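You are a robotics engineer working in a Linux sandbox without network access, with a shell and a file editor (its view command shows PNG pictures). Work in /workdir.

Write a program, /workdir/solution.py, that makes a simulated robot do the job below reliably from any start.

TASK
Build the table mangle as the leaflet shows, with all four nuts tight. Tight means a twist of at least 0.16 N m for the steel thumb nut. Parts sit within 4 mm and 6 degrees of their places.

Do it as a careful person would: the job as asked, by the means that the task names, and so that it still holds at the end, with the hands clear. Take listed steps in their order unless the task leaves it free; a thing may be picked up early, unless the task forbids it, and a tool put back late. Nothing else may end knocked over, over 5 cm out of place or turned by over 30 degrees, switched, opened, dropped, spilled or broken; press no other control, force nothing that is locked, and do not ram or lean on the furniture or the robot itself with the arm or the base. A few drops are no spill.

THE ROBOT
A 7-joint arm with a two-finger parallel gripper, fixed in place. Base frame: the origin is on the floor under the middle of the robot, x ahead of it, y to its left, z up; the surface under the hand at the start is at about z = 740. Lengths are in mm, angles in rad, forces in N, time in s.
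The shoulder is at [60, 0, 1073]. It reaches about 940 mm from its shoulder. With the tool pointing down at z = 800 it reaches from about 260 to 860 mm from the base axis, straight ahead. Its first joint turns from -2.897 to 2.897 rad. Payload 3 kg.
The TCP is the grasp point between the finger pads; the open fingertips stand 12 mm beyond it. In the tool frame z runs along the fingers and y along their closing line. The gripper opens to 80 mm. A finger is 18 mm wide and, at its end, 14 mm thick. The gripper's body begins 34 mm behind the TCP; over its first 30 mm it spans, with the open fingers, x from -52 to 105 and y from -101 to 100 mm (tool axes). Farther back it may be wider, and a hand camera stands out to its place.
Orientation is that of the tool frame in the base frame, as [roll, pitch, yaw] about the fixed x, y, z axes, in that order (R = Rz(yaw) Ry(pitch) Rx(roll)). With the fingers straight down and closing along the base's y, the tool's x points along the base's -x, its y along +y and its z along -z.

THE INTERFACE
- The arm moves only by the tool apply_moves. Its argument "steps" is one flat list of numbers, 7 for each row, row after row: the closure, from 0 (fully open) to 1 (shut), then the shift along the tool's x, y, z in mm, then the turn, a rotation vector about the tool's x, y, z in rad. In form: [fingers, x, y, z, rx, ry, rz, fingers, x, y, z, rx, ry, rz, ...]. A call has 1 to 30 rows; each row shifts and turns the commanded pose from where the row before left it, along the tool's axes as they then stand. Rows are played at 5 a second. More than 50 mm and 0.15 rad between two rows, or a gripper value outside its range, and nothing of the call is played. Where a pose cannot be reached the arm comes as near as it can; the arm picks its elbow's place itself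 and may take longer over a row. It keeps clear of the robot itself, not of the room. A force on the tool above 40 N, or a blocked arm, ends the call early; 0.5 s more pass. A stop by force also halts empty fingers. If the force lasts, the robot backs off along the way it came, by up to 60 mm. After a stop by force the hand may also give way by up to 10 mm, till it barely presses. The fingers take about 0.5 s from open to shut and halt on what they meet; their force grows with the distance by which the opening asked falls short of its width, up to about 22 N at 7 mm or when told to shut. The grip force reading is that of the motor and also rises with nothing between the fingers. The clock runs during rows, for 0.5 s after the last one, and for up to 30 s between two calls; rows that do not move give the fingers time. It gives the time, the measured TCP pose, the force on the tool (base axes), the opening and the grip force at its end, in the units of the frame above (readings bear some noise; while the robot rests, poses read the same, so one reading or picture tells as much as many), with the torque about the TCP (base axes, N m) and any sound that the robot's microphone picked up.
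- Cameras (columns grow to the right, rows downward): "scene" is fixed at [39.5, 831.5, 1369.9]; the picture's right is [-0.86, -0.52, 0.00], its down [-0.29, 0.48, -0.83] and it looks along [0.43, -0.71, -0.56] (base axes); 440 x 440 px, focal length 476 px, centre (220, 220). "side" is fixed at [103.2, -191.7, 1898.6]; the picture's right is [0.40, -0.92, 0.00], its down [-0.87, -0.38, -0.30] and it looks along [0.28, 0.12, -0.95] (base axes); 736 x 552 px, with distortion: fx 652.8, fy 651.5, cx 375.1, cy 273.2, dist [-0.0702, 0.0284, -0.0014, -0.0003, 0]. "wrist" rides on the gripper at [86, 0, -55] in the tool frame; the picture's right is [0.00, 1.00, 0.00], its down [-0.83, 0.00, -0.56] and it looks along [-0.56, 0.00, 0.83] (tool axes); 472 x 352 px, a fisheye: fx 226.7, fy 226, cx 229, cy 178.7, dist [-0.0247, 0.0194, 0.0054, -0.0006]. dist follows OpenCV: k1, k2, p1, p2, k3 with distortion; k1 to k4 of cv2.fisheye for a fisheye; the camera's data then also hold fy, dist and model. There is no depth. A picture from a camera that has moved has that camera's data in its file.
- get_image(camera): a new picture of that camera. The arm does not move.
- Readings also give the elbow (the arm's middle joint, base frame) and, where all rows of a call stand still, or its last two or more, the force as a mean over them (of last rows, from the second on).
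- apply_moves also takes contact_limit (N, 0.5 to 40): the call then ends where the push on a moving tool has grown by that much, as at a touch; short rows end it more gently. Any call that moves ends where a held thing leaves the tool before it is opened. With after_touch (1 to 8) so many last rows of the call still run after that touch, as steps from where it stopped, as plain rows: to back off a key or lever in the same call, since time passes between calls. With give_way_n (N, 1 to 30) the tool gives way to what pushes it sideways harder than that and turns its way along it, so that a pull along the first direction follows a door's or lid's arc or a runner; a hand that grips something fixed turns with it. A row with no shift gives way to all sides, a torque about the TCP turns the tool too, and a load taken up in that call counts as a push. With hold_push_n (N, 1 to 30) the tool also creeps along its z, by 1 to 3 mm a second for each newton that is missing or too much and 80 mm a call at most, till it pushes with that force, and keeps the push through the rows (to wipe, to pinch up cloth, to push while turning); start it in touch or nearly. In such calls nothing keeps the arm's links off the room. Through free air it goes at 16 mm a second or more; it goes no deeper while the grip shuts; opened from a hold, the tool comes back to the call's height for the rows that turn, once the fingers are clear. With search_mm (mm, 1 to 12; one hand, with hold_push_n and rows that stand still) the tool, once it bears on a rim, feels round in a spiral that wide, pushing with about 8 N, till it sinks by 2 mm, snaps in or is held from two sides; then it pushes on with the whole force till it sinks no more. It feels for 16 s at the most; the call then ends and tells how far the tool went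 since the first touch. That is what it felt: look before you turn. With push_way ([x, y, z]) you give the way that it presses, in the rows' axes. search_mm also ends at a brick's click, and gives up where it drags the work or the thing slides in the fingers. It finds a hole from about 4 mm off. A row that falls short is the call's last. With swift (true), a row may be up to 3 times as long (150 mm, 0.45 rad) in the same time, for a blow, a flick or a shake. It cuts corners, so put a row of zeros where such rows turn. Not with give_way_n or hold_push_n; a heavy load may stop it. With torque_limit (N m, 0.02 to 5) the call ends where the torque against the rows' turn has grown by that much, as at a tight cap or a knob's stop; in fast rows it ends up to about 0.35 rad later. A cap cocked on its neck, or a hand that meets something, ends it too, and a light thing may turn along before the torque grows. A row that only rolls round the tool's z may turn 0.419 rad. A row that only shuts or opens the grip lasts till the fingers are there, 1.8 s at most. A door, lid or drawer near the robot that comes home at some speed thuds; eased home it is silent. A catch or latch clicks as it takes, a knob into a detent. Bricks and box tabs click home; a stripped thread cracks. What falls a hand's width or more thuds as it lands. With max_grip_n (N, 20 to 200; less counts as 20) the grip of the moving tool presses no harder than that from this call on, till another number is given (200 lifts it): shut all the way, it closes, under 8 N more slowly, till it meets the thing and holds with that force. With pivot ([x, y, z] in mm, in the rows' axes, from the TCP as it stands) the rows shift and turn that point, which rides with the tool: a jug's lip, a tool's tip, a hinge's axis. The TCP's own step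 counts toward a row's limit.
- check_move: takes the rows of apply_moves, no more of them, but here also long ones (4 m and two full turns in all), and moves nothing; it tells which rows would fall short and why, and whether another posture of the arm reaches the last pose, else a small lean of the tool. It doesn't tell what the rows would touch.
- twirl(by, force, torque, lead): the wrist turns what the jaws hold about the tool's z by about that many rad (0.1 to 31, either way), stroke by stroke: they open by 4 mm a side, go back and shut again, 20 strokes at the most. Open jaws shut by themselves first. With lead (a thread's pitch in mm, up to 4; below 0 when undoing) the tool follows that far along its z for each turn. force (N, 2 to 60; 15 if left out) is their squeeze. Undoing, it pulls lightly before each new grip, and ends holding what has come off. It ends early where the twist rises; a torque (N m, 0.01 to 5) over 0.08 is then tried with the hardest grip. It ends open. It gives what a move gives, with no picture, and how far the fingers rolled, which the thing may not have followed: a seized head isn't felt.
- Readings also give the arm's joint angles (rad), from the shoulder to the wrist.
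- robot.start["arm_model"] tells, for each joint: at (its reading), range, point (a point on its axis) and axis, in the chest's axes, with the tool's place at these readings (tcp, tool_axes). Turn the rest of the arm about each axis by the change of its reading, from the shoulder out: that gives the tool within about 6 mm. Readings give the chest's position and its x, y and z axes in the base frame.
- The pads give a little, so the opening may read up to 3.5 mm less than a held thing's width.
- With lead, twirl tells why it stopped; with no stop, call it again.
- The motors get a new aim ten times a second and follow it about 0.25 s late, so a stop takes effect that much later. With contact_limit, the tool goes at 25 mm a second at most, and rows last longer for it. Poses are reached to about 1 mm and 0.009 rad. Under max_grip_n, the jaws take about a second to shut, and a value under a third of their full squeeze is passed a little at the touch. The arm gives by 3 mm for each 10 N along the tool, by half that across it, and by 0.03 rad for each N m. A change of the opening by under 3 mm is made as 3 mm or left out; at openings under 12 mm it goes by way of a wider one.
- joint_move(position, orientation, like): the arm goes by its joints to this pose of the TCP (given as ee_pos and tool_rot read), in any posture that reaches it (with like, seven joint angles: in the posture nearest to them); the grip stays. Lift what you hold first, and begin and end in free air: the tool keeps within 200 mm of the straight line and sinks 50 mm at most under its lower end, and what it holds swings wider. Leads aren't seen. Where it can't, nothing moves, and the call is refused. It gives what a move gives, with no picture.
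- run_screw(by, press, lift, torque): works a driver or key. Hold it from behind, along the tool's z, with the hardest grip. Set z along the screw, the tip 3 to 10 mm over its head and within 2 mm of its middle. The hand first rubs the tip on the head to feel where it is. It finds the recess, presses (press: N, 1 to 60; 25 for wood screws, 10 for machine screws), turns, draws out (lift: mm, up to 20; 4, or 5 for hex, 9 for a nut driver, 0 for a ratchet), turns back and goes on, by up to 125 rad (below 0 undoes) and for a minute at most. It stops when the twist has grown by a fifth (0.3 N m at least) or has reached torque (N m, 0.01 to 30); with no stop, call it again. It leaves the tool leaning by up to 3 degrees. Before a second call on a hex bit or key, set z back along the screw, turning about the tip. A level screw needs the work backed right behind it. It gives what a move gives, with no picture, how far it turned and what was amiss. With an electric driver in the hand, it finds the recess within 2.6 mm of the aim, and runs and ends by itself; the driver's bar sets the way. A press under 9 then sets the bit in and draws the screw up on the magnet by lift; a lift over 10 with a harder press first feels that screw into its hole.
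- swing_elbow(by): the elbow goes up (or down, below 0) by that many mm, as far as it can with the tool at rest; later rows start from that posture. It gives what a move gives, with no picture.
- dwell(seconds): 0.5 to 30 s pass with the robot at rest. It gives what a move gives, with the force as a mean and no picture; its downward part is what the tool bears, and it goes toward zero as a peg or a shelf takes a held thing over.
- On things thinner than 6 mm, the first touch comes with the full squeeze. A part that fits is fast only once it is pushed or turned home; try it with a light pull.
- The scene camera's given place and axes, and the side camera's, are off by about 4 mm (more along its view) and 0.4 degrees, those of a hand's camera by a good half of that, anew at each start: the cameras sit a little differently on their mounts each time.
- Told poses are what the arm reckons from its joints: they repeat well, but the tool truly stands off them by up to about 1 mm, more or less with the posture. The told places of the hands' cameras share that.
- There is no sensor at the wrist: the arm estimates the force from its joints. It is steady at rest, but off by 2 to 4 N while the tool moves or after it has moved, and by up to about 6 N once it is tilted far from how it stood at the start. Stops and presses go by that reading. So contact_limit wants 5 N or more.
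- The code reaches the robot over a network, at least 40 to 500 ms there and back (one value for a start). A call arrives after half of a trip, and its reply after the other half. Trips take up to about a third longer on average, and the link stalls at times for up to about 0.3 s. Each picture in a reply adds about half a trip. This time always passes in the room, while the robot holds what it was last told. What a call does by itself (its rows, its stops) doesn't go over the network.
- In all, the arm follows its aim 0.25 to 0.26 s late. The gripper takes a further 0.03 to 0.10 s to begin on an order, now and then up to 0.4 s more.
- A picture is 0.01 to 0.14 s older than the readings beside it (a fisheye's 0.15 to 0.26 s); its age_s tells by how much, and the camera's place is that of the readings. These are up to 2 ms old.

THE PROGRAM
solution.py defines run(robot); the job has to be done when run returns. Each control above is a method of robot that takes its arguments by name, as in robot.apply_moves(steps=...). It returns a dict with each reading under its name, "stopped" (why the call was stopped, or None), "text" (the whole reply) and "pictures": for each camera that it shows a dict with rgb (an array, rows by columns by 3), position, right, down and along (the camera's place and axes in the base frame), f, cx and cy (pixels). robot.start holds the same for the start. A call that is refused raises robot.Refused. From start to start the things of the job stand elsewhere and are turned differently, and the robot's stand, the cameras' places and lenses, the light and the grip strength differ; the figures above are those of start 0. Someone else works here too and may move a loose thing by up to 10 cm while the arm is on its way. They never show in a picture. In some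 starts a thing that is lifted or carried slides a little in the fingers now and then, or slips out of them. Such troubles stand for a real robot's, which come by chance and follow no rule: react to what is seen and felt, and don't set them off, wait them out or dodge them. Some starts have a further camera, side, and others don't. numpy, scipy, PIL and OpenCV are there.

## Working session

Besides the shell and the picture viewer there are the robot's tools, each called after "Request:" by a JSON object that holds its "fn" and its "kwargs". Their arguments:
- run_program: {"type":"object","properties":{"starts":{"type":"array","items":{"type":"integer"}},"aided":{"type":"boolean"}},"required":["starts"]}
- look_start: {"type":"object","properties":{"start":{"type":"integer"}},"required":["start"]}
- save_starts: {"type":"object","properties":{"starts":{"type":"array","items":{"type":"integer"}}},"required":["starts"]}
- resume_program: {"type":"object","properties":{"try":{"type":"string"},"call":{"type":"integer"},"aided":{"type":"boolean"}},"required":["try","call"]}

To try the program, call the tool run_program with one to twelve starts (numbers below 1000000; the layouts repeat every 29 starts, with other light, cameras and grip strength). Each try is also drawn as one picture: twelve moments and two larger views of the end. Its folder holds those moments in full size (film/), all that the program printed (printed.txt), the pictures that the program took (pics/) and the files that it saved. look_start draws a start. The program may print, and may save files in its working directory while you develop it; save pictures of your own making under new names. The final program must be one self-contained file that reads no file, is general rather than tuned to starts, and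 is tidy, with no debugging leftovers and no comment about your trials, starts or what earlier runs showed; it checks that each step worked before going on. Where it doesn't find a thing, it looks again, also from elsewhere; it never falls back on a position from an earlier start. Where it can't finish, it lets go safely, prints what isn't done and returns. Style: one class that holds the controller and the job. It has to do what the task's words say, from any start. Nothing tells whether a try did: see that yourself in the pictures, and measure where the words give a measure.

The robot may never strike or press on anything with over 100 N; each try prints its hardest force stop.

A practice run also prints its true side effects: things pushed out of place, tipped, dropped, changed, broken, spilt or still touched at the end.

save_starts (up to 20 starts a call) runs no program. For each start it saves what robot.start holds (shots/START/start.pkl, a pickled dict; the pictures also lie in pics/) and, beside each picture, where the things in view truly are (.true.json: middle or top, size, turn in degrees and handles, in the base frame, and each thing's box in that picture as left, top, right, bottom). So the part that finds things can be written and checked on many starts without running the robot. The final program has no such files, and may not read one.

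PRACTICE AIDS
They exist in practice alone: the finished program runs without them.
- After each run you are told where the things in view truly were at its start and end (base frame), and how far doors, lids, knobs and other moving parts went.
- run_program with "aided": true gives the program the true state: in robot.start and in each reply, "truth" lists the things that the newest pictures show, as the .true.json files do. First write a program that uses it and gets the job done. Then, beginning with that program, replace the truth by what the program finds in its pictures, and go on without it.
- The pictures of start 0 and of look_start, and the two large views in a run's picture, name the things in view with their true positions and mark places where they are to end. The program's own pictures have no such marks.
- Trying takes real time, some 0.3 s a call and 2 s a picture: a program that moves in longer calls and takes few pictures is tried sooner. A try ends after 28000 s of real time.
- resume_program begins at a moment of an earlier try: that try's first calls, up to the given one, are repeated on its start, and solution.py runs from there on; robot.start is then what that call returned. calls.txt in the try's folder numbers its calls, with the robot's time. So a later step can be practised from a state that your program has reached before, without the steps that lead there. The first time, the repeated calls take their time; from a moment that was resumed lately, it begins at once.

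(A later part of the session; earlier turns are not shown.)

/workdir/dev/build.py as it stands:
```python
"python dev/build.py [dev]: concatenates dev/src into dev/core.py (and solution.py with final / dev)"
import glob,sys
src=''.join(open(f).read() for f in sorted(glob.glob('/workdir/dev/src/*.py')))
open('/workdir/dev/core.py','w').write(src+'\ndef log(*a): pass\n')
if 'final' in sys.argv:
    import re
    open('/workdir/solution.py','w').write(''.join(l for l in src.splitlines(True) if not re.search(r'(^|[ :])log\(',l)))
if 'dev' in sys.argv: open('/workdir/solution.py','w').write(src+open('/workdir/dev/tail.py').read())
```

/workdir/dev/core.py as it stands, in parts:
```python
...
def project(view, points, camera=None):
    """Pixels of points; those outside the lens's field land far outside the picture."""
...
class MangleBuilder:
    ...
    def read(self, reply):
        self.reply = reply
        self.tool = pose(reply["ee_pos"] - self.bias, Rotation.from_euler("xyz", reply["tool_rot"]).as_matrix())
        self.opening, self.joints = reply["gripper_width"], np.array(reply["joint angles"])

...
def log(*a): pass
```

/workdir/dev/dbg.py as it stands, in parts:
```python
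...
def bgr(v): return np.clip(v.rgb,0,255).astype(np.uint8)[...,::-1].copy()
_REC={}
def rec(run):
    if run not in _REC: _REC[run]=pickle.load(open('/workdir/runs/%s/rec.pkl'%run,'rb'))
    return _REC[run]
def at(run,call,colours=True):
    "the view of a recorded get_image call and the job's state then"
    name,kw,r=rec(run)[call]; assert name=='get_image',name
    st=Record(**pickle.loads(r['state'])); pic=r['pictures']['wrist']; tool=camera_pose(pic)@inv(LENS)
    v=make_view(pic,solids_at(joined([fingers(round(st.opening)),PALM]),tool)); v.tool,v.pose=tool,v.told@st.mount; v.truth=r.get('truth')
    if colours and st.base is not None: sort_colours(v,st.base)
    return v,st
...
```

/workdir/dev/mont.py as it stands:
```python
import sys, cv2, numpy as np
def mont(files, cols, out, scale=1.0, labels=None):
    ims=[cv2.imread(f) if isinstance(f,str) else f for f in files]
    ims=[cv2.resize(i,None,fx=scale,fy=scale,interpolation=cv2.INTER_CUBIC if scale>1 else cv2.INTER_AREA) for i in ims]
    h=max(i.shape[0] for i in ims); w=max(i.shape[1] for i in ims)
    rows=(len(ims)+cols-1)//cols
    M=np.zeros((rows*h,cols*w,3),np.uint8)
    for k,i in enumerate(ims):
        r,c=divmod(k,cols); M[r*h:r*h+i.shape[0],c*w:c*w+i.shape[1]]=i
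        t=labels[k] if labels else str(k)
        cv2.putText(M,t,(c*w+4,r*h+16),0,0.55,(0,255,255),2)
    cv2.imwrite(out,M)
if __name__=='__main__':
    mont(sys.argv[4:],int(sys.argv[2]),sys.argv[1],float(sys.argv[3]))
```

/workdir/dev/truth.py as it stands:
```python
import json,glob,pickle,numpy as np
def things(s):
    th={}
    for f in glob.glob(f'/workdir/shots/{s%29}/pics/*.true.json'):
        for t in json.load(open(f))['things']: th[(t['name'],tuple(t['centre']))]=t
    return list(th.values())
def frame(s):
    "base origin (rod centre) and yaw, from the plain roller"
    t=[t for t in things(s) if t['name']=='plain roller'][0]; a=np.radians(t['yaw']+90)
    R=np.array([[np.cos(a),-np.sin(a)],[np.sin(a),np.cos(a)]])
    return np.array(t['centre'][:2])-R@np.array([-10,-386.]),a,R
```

View /workdir/view/a.png

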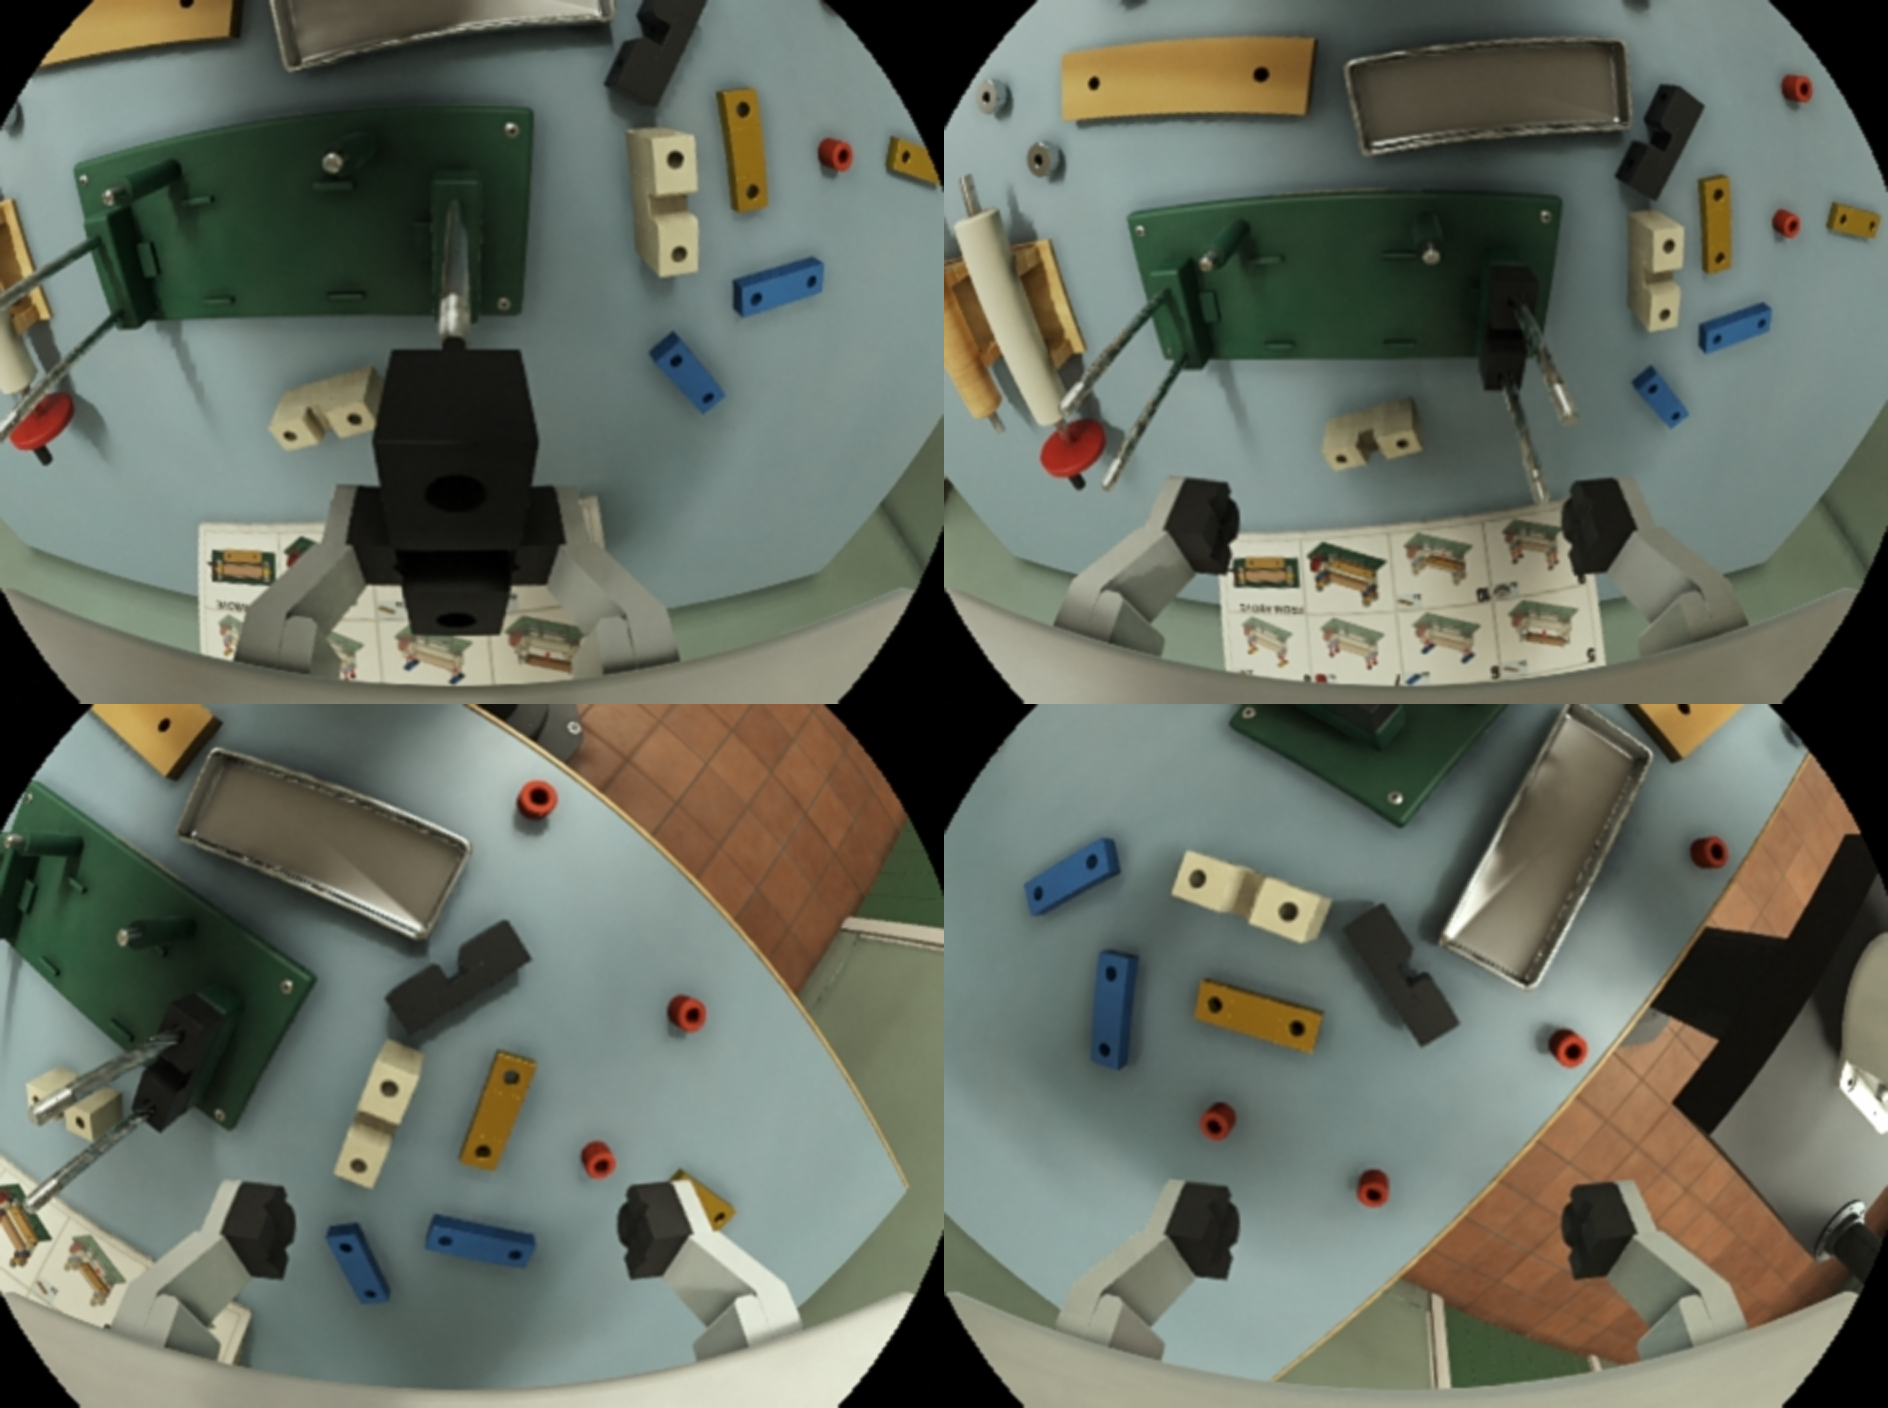

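```bash
cd /workdir; for r in runs/01[7-9]* runs/02[0-4]*; do [ -f $r/log.txt ] && awk -v r=$r '/TAKE/{k=$3" "$4} /left the tool/&&/SETBACK/{print k; getline x} /slipped out/{print k" (check)"}' $r/log.txt; done | sort | uniq -c; echo; for r in runs/02[0-4]*; do [ -f $r/log.txt ] && awk -v r=$r '/STEP/{s=1} s&&/found/{print r,$0}' $r/log.txt; done | sed 's/  */ /g; s/runs.//' | cut -c1-120
```

```text
      5 black bearing
      1 brass bridge
      2 crank roller
      1 cream bearing
      2 drip pan
      2 feed board
      5 pressure pad
      2 red buffer
      5 thumb nut

020_start0 [74] found black bearing 1.09 False [570.5 302.6 751.7] [0. 0. 1.]
020_start0 [458] found thumb nut 0.87 True [518.7 150.4 755.1] [ 0.1 1. -0.2]
020_start0 [562] found thumb nut 0.81 False [528.6 148. 752.9] [0. 1. 0.]
020_start0 [585] found thumb nut 1.18 False [259.7 -69.9 748. ] [0. 0. 1.]
020_start27 [159] found drip pan 1.07 False [347.4 56.7 749.2] [0. 0. 1.]
020_start27 [500] found thumb nut 0.81 True [526.4 -87.9 767.3] [-0. -0.4 0.9]
020_start27 [581] found thumb nut 1.05 False [ 332.7 -209.7 747.9] [0. 0. 1.]
020_start3 [74] found black bearing 1.15 False [645.5 348.3 751.9] [0. 0. 1.]
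020_start3 [130] found drip pan 1.03 False [418.1 112.8 749.1] [0. 0. 1.]
020_start3 [366] found red buffer 1.23 False [406.3 314.7 748.8] [0. 0. 1.]
020_start3 [475] found thumb nut 1.05 False [490.2 -12.6 748.1] [0. 0. 1.]
020_start6 [124] found black bearing 1.24 False [ 86.8 715.1 752.1] [0. 0. 1.]
020_start6 [417] found red buffer 0.91 False [-14.3 585.6 748.8] [0. 0. 1.]
020_start6 [421] found red buffer 1.01 False [ -1. 600.1 748.7] [0. 0. 1.]
022_start301 [118] found drip pan 1.10 False [336.9 -3.8 748.3] [0. 0. 1.]
022_start303 [412] found red buffer 1.19 True [658. 378.5 760. ] [ 0. -0. 1.]
022_start303 [639] found feed board 1.37 False [366.5 47.2 747.1] [0. 0. 1.]
022_start306 [451] found brass bridge 1.34 False [-51.3 693.1 744.6] [0. 0. 1.]
022_start308 [115] found black bearing 0.99 False [695.4 352.5 751.9] [0. 0. 1.]
022_start308 [129] found black bearing 1.22 False [706.6 344.5 752.1] [0. 0. 1.]
022_start309 [126] found black bearing 0.98 True [367.5 553.9 768.7] [-0.1 1. 0.3]
022_start309 [325] SETBACK no crank roller was found
022_start309 [401] SETBACK no crank roller was found
022_start309 [474] SETBACK no crank roller was found
022_start309 [550] SETBACK no crank roller was found
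022_start309 [623] SETBACK no crank roller was found
022_start309 [699] SETBACK no crank roller was found
022_start309 [772] SETBACK no crank roller was found
022_start309 [848] SETBACK no crank roller was found
022_start309 Gave up: no crank roller was found.
022_start310 [537] found thumb nut 1.10 False [511.4 299.1 748. ] [0. 0. 1.]
022_start311 [384] found red buffer 1.21 False [513.4 394.5 748.8] [0. 0. 1.]
022_start311 [586] found thumb nut 0.90 False [ 319.4 -392. 748. ] [0. 0. 1.]
022_start312 [641] found thumb nut 0.84 False [228. 197. 748.3] [0. 0. 1.]
022_start312 [653] found thumb nut 0.99 False [228.1 197. 748.1] [0. 0. 1.]
022_start312 [665] found thumb nut 0.98 False [228.4 196.9 748. ] [0. 0. 1.]
022_start312 [677] found thumb nut 0.99 False [228. 196.8 748.1] [0. 0. 1.]
022_start312 [689] found thumb nut 0.98 False [228.4 196.9 748.1] [0. 0. 1.]
022_start312 [701] found thumb nut 1.00 False [228.4 196.8 748.3] [0. 0. 1.]
022_start312 [713] found thumb nut 1.01 False [228.3 196.8 748.2] [0. 0. 1.]
022_start312 [728] found thumb nut 0.99 False [228.5 197. 748. ] [0. 0. 1.]
022_start312 [740] found thumb nut 0.98 False [228.3 196.8 748.2] [0. 0. 1.]
022_start312 [752] found thumb nut 0.97 False [228. 196.8 748.1] [0. 0. 1.]
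022_start314 [142] found drip pan 0.89 False [484.4 329.9 749. ] [0. 0. 1.]
022_start314 [142] found brass bridge 1.00 False [310.2 207.8 744.9] [0. 0. 1.]
022_start315 [233] found cream bearing 1.24 False [149. 396.6 760.4] [0. 0. 1.]
022_start315 [378] found red buffer 1.19 False [219.1 729. 748.8] [0. 0. 1.]
022_start318 [559] found thumb nut 1.21 False [ 304.2 -570.4 748. ] [0. 0. 1.]
022_start318 [566] found thumb nut 1.14 False [ 304.5 -570.6 748. ] [0. 0. 1.]
022_start318 [573] found thumb nut 1.19 False [ 303.9 -570.5 748.1] [0. 0. 1.]
024_start320 [258] found cream bearing 0.92 False [ 429.8 -407.8 760.2] [0. 0. 1.]
024_start321 [59] found black bearing 0.96 False [780.9 351. 751.8] [ 0. -0. 1.]
024_start321 [288] found pressure pad 1.26 False [614.4 256.9 747. ] [0. 0. 1.]
024_start321 [345] found pressure pad 1.30 False [711.9 272.8 747. ] [0. 0. 1.]
024_start321 [367] found pressure pad 1.25 False [770.8 235.7 746.9] [0. 0. 1.]
024_start321 [628] found thumb nut 0.97 False [669.5 76. 748.1] [0. 0. 1.]
024_start323 [77] found black bearing 0.86 False [646.6 20.5 752.1] [0. 0. 1.]
024_start323 [96] found black bearing 1.21 False [551.5 327.4 751.6] [ 0. -0. 1.]
024_start324 [82] found black bearing 1.18 False [-40.2 506. 752. ] [ 0. -0. 1.]
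024_start324 [312] found pressure pad 1.24 False [138.5 780. 746.9] [0. 0. 1.]
024_start324 [428] found red buffer 0.80 True [256.4 296.1 770.4] [-0.3 0.8 0.6]
024_start324 [452] found red buffer 1.24 False [211.7 294.7 748.9] [0. 0. 1.]
024_start324 [544] found thumb nut 1.06 False [599.3 -65.3 748. ] [0. 0. 1.]
024_start326 [455] found red buffer 1.07 False [216.2 693. 748.7] [0. 0. 1.]
024_start327 [254] found pressure pad 1.28 False [ 619.9 -171.3 746.9] [0. 0. 1.]
024_start327 [499] found thumb nut 1.18 False [ 292.1 -174.9 748. ] [0. 0. 1.]
024_start331 [275] found pressure pad 1.25 False [678.8 286.8 747. ] [0. 0. 1.]
024_start333 [173] found crank roller 1.13 False [573.7 172. 777.1] [0. 0. 1.]
024_start333 [173] found feed board 1.10 False [412.9 137.2 746.8] [0. 0. 1.]
024_start333 [412] found red buffer 1.19 False [383.4 616.2 749.9] [0. 1. 0.]
024_start333 [466] found red buffer 1.23 False [359.7 630.5 748.9] [0. 0. 1.]
024_start333 [656] found thumb nut 1.14 False [825. -61.9 747.8] [0. 0. 1.]
024_start333 [730] found feed board 1.30 False [414. 136.1 747.1] [0. 0. 1.]
024_start336 [91] found black bearing 0.98 False [421.8 262.5 752.2] [ 0. -1. -0.]
024_start336 [142] found black bearing 0.95 False [421.5 262.4 752. ] [ 0. -1. -0.]
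024_start336 [149] found black bearing 0.98 False [421.2 262.3 751.8] [ 0. -1. -0.]
024_start336 [156] found black bearing 0.97 False [421.4 262.3 752. ] [ 0. -1. -0.]
024_start336 [163] found black bearing 0.98 False [421.5 262.5 752.1] [ 0. -1. -0.]
024_start336 [170] found black bearing 0.99 False [421.3 262.2 752. ] [0. 1. 0.]
024_start336 [177] found black bearing 0.95 False [421.8 262.5 751.9] [ 0. -1. -0.]
024_start336 [184] found black bearing 0.97 False [421.4 262.7 752. ] [0. 1. 0.]
024_start336 [191] found black bearing 0.97 False [421.6 262.5 752. ] [ 0. -1. -0.]
024_start336 [198] found black bearing 0.97 False [421.4 262.4 751.9] [ 0. -1. -0.]
```

```bash
cd /workdir; cat dev/dry.py; cat dev/ed.py
```

```text
"dry run of the planning logic on true layouts: no physics, perfect sight"
from dbg import *
from t11 import layout
VERB='-v' in sys.argv
def lg(*a):
    if VERB and a[0]!='play' or a[0] in('SETBACK','no route'): print('   ',*a)
core.log=lg
class Fake:
    class Refused(Exception): pass
    def __init__(s,T): s.T=T; s.w=80; s.width=0; s.rows=0; s.calls=0; s.start=s.reply(); s.start['pictures']={'wrist':dict(position=T[:3,3],right=X,down=Y,along=Z)}
    def reply(s): return dict(ee_pos=s.T[:3,3],tool_rot=Rotation.from_matrix(s.T[:3,:3]).as_euler('xyz'),gripper_width=s.w,stopped=None,text='',clock=s.rows*.2+s.calls*.7,wrist_force=0,**{'joint angles':[0]*7})
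    def check_move(s,steps): return {}
    def twirl(s,**k): s.w=34; return {**s.reply(),'stopped':'torque asked for'}
    def apply_moves(s,steps,**k):
        s.calls+=1
        for r in np.reshape(steps,(-1,7)):
            assert np.linalg.norm(r[1:4])<=50 and np.linalg.norm(r[4:])<=.15,r
            s.T=nudged(s.T,r[1:]); s.rows+=1; s.w=max(80*(1-r[0]),s.width if r[0]==1 else 0)
            if spare_reach(s.T)[0]<-1 and s.width!=48: print('    out of reach',s.T[:3,3],spare_reach(s.T))
        return s.reply()
class Dry(MangleBuilder):
    moves=0
    def locate_base(s): s.base=s.B; s.fixed=s.K
    def survey(s,*a):
        if not s.loose and len(s.left)==len(STEPS):
            for t in s.L: s.add_loose(t.kind,t.pose)
    def look(s): return Record(tool=s.tool)
    def look_at(s,*a): return []
    def take_stock(s,*a,**k): pass
    def measure_hold(s,v): pass
    def inspect(s,seat): s.open_to(80); s.travel(s.over_base(min(seat.pose[0,3],0)-55,.4*seat.pose[1,3],235,180)); return s.base@seat.pose
    def take(s,thing,grip): s.robot.width=grip.width; return super().take(thing,grip)
    def lay_aside(s):
        s.moves.append(s.held.kind.split()[0]); n=len(s.lost); h=s.held; super().lay_aside()
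        if len(s.lost)>n: p=s.lost.pop(); s.moves[-1]+='(tipped)'; T=backed(s.tool,-HOVER)@h.pose; s.add_loose(h.kind,pose((*p[:2],0),rot(Z*heading(T)))@SHAPES[h.kind].rests[0])
core.refine=lambda kind,T,*a: Record(pose=T,merit=1.1,score=.8)
core.fit=lambda shape,T,*a,**k: Record(pose=T,score=.8,count=100)
def nuts(B,K,L,rng):
    while sum(t.kind=='thumb nut' for t in L)<4:
        T=B@pose((rng.uniform(-230,200),rng.uniform(-540,100),8))
        if 260<np.linalg.norm((T[:3,3]-SHOULDER)[:2])<800 and clearance(SHAPES['thumb nut'].solids,T,solids_of(K+L))[0]>25: L.append(Record(kind='thumb nut',pose=T))
if __name__=='__main__':
  for s in [int(a) for a in sys.argv[1:] if a.isdigit()] or range(29):
    t0=time.time(); B,K,L=layout(s); nuts(B,K,L,np.random.default_rng(s))
    r=Fake(B@pose((-20,0,300),pointing_down(np.pi))); j=Dry(r); j.B,j.K,j.L=B,[k for k in K if k.kind!='rack'],L; j.moves=[]; j.run()
    print(s,'left',len(j.left),j.moves,'rows',r.rows,'calls',r.calls,'%.0fs'%(time.time()-t0),flush=True)
"helpers for editing the sources: f=File('g_job'); f.rep(a,b); f.method(name,text); f.save()"
import re,glob
class File:
    def __init__(s,n): s.p=glob.glob('/workdir/dev/src/*%s*.py'%n)[0]; s.s=open(s.p).read()
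    def rep(s,a,b,every=False):
        assert s.s.count(a)==1 or every and s.s.count(a),(s.s.count(a),a)
        s.s=s.s.replace(a,b); return s
    def method(s,name,new):
        m=re.search(r'    def %s\(.*?(?=\n    def |\n    # ---|\n\ndef |\Z)'%name,s.s,re.S); assert m,name
        s.s=s.s[:m.start()]+(new.strip('\n')+'\n' if new.strip() else '')+s.s[m.end()+(0 if new.strip() else 1):]; return s
    def func(s,name,new):
        m=re.search(r'^def %s\(.*?(?=\n\n\n|\Z)'%name,s.s,re.S|re.M); assert m,name
        s.s=s.s[:m.start()]+new.strip('\n')+s.s[m.end():]+('\n' if m.end()==len(s.s) else ''); return s
    def save(s): open(s.p,'w').write(s.s)
```

```bash
cd /workdir; cat > dev/t61.py <<'E'
from dbg import *
ims=[]
for run,rng in (('020_start0',(450,470)),('020_start0',(555,570)),('020_start27',(492,510))):
    L=rec(run)
    idx=[i for i,(n,k,r) in enumerate(L) if n=='get_image' and rng[0]<=i<=rng[1]]
    print(run,idx)
    P={450:(518.7,150.4,755.1),555:(528.6,148,752.9),492:(526.4,-87.9,767.3)}[rng[0]]
    row=[]
    for c in idx[:4]:
        v,st=at(run,c,False); p=project(v,np.array(P)).astype(int); x,y=np.clip(p-40,0,(392,272))
        row.append(cv2.resize(bgr(v)[y:y+80,x:x+80],None,fx=5,fy=5,interpolation=cv2.INTER_CUBIC))
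    ims.append(np.hstack(row+[0*row[0]]*(4-len(row))))
cv2.imwrite('/workdir/view/a.png',np.vstack(ims))
E
python dev/t61.py
```

```text
020_start0 [452, 455, 458, 468]
020_start0 [556, 559, 562, 566, 569]
020_start27 [494, 497, 500, 504]
```

View /workdir/view/a.png

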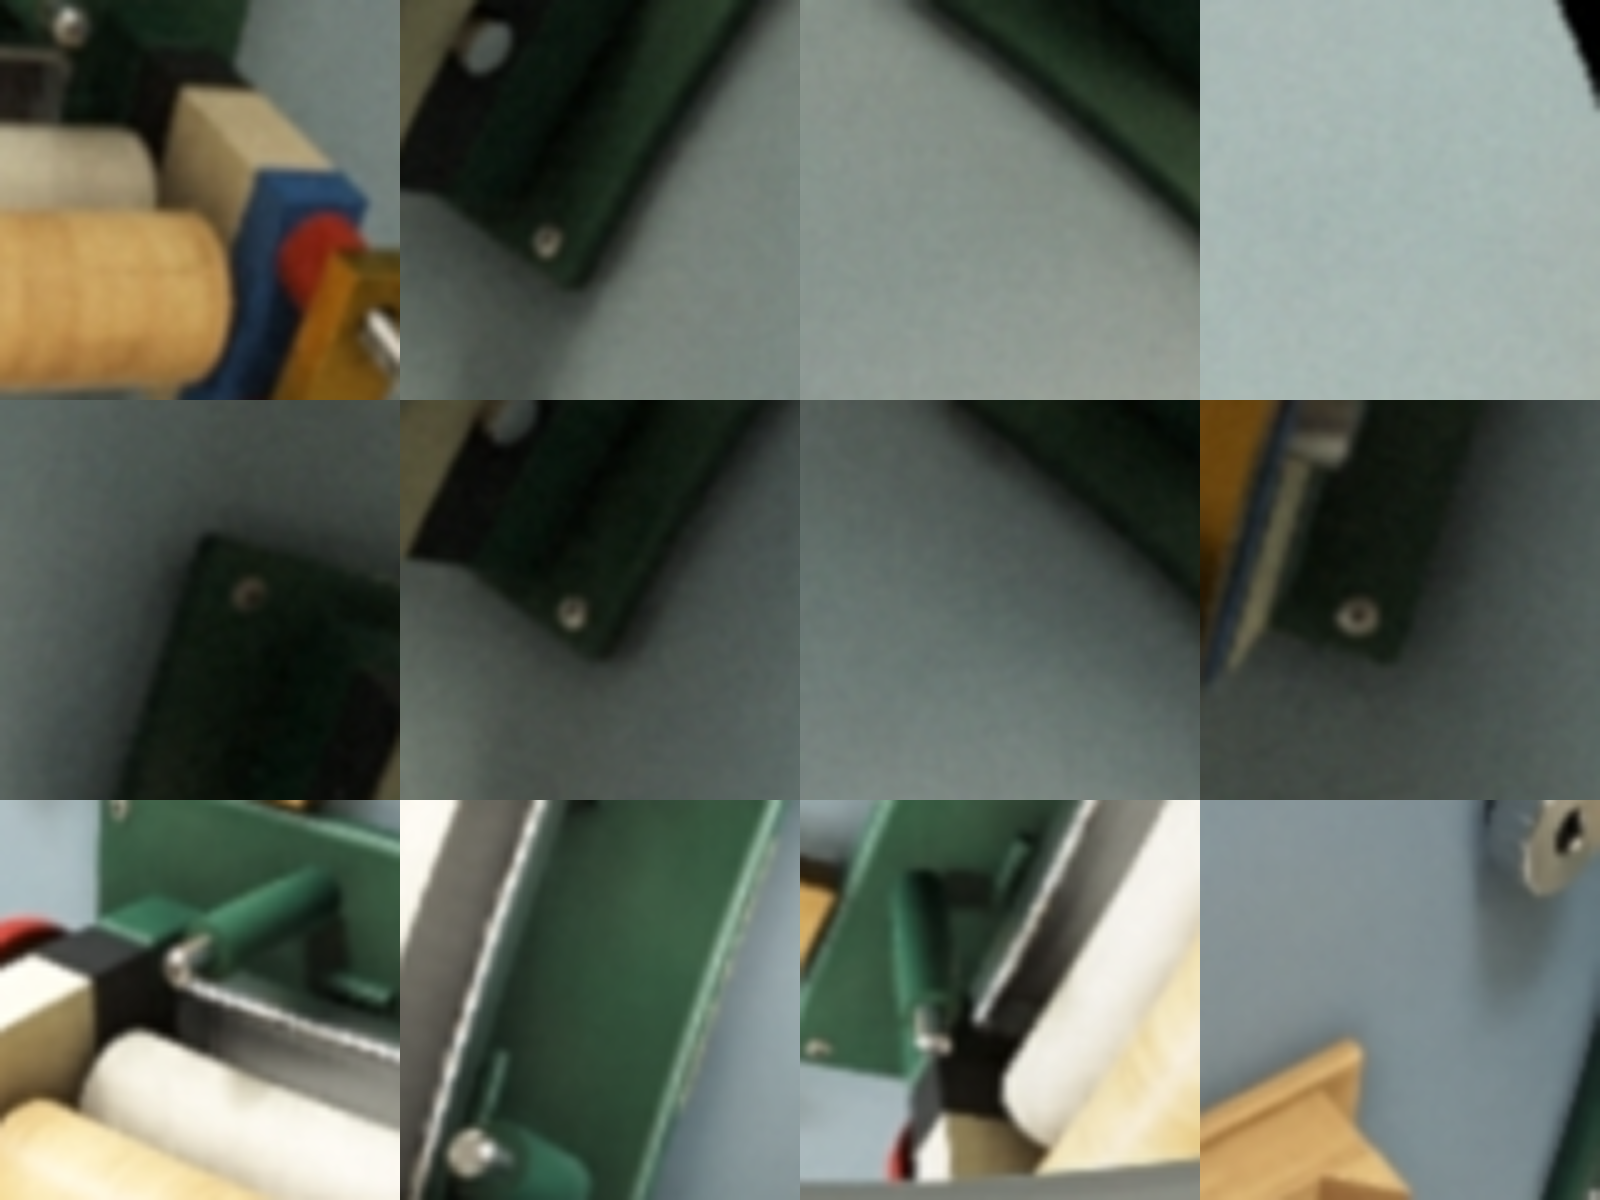

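```bash
cd /workdir; cat > dev/t61.py <<'E'
from dbg import *
import re,dbg
ims=[]
for run in sorted(os.path.basename(p) for p in glob.glob('/workdir/runs/024_*')+glob.glob('/workdir/runs/022_start31[01]')):
    txt=open('/workdir/runs/%s/log.txt'%run).read().split('\n'); kind=None; P=None; started=False
    for l in txt:
        if 'STEP' in l: started=True
        m=re.match(r'\[(\d+)\] found thumb nut \S+ \S+ \[(.*?)\]',l)
        if m and started: P=np.array(m.group(2).split(),float)
        if 'TAKE' in l: kind='nut' in l
        m=re.match(r'\[(\d+)\] hover',l)
        if m and kind and P is not None:
            v,st=at(run,int(m.group(1)),False)
            if np.linalg.norm(v.tool[:2,3]-P[:2])<50:
                p=project(v,P).astype(int); x,y=np.clip(p-40,0,(392,272)); print(run,m.group(1),P)
                ims.append(cv2.resize(bgr(v)[y:y+80,x:x+80],None,fx=5,fy=5,interpolation=cv2.INTER_CUBIC)); P=None
    dbg._REC.clear()
ims+=[0*ims[0]]*(-len(ims)%4)
cv2.imwrite('/workdir/view/a.png',np.vstack([np.hstack(ims[i:i+4]) for i in range(0,len(ims),4)]))
E
python dev/t61.py; for s in 321 324 327 333; do awk '/TAKE/{k=$0} /left the tool/&&/play/{print FILENAME,k; print "     ",$0}' runs/024_start$s/log.txt | sed 's/  */ /g' | cut -c1-220; done
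```

```text
022_start310 541 [511.4 299.1 748. ]
022_start311 613 [ 319.4 -392.   748. ]
024_start321 672 [669.5  76.  748.1]
024_start324 575 [599.3 -65.3 748. ]
024_start327 583 [ 292.1 -174.9  748. ]
024_start333 661 [825.  -61.9 747.8]
runs/024_start321/log.txt [268] TAKE pressure pad [ -3.2 257.6 7.4] w 24.0 38 lean 0 cost 0.6
 [280] play 23 {} stopped in row 11: the held thing left the tool; the commanded pose is now the measured one [621. 242.8 920.1] [ 26. 81.8 -16.7] 0.0 [0.0, -0.4, -0.7] heard: thud
runs/024_start321/log.txt [326] TAKE pressure pad [ 30. 240. 7.2] w 24.0 38 lean 0 cost 0.1
 [337] play 24 {} stopped in row 8: the held thing left the tool; the commanded pose is now the measured one [733.7 221.8 842.1] [138.2 280.9 -94.3] 0.0 [0.1, -0.8, -0.1]
runs/024_start321/log.txt [345] TAKE pressure pad [116.5 222. 7.2] w 24.0 38 lean 0 cost 0.1
 [359] play 22 {} stopped in row 5: the held thing left the tool; the commanded pose is now the measured one [770.7 207.2 809. ] [ 175.6 266.2 -127.9] 0.0 [-0.7, 0.3, 0.1]
runs/024_start321/log.txt [609] TAKE thumb nut [ 150. -160. 8.2] w 25.7 40 lean 0 cost 0.0
 [620] play 14 {} stopped in row 6: the held thing left the tool; the commanded pose is now the measured one [704.7 -88.1 888.9] [135. -29.2 -48.9] 0.0 [0.5, -0.9, -0.3]
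runs/024_start324/log.txt [407] TAKE red buffer [-206.5 26.3 8.9] w 19.6 34 lean 0 cost 0.3
 [420] play 16 {} stopped in row 6: the held thing left the tool; the commanded pose is now the measured one [284.8 309.1 855.4] [-160.7 -52. -83.4] 0.0 [-2.9, 0.2, -1.1]
runs/024_start324/log.txt [521] TAKE thumb nut [-185.5 -518.8 7.9] w 25.7 40 lean 0 cost 0.0
 [533] play 30 {} stopped in row 3: the held thing left the tool; the commanded pose is now the measured one [636.2 -34.2 793. ] [ 292.6 -488.6 -129.2] 0.0 [-1.8, -1.4, -0.6]
runs/024_start327/log.txt [234] TAKE pressure pad [-31.5 501.6 7.5] w 24.0 38 lean 0 cost 0.3
 [246] play 23 {} stopped in row 14: the held thing left the tool; the commanded pose is now the measured one [ 600.8 -192. 864.7] [137.1 45. -72.7] 0.0 [-0.8, 0.8, 0.0]
runs/024_start327/log.txt [478] TAKE thumb nut [-194.2 -345.5 8. ] w 25.7 40 lean 0 cost 0.0
 [491] play 25 {} stopped in row 19: the held thing left the tool; the commanded pose is now the measured one [ 364.1 -216.9 908.5] [-81. 1.4 -28.2] 0.0 [-0.8, -1.5, 0.3] heard: thud
runs/024_start333/log.txt [152] TAKE crank roller [ -8.3 -276.3 44. ] w 40.0 54 lean 0 cost 0.1
 [165] play 17 {} stopped in row 7: the held thing left the tool; the commanded pose is now the measured one [650.9 190.1 937.3] [ 135.3 -133.1 -3.9] 0.0 [-0.2, -0.1, 0.6]
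runs/024_start333/log.txt [635] TAKE thumb nut [ -1.5 -464.4 8.1] w 25.7 40 lean 15 cost 3.8
 [648] play 7 {} stopped in row 4: the held thing left the tool; the commanded pose is now the measured one [833.3 -47.2 795. ] [ 5.3 14.4 13.8] 0.0 [1.2, 1.4, 0.3]
runs/024_start333/log.txt [712] TAKE feed board [-204. -46.2 7.1] w 48.0 62 lean 0 cost 0.5
 [722] play 5 {} stopped in row 5: the held thing left the tool; the commanded pose is now the measured one [413.6 135.2 788.6] [-0.4 -0.1 0.2] 37.4 [-0.5, 0.0, -0.3]
```

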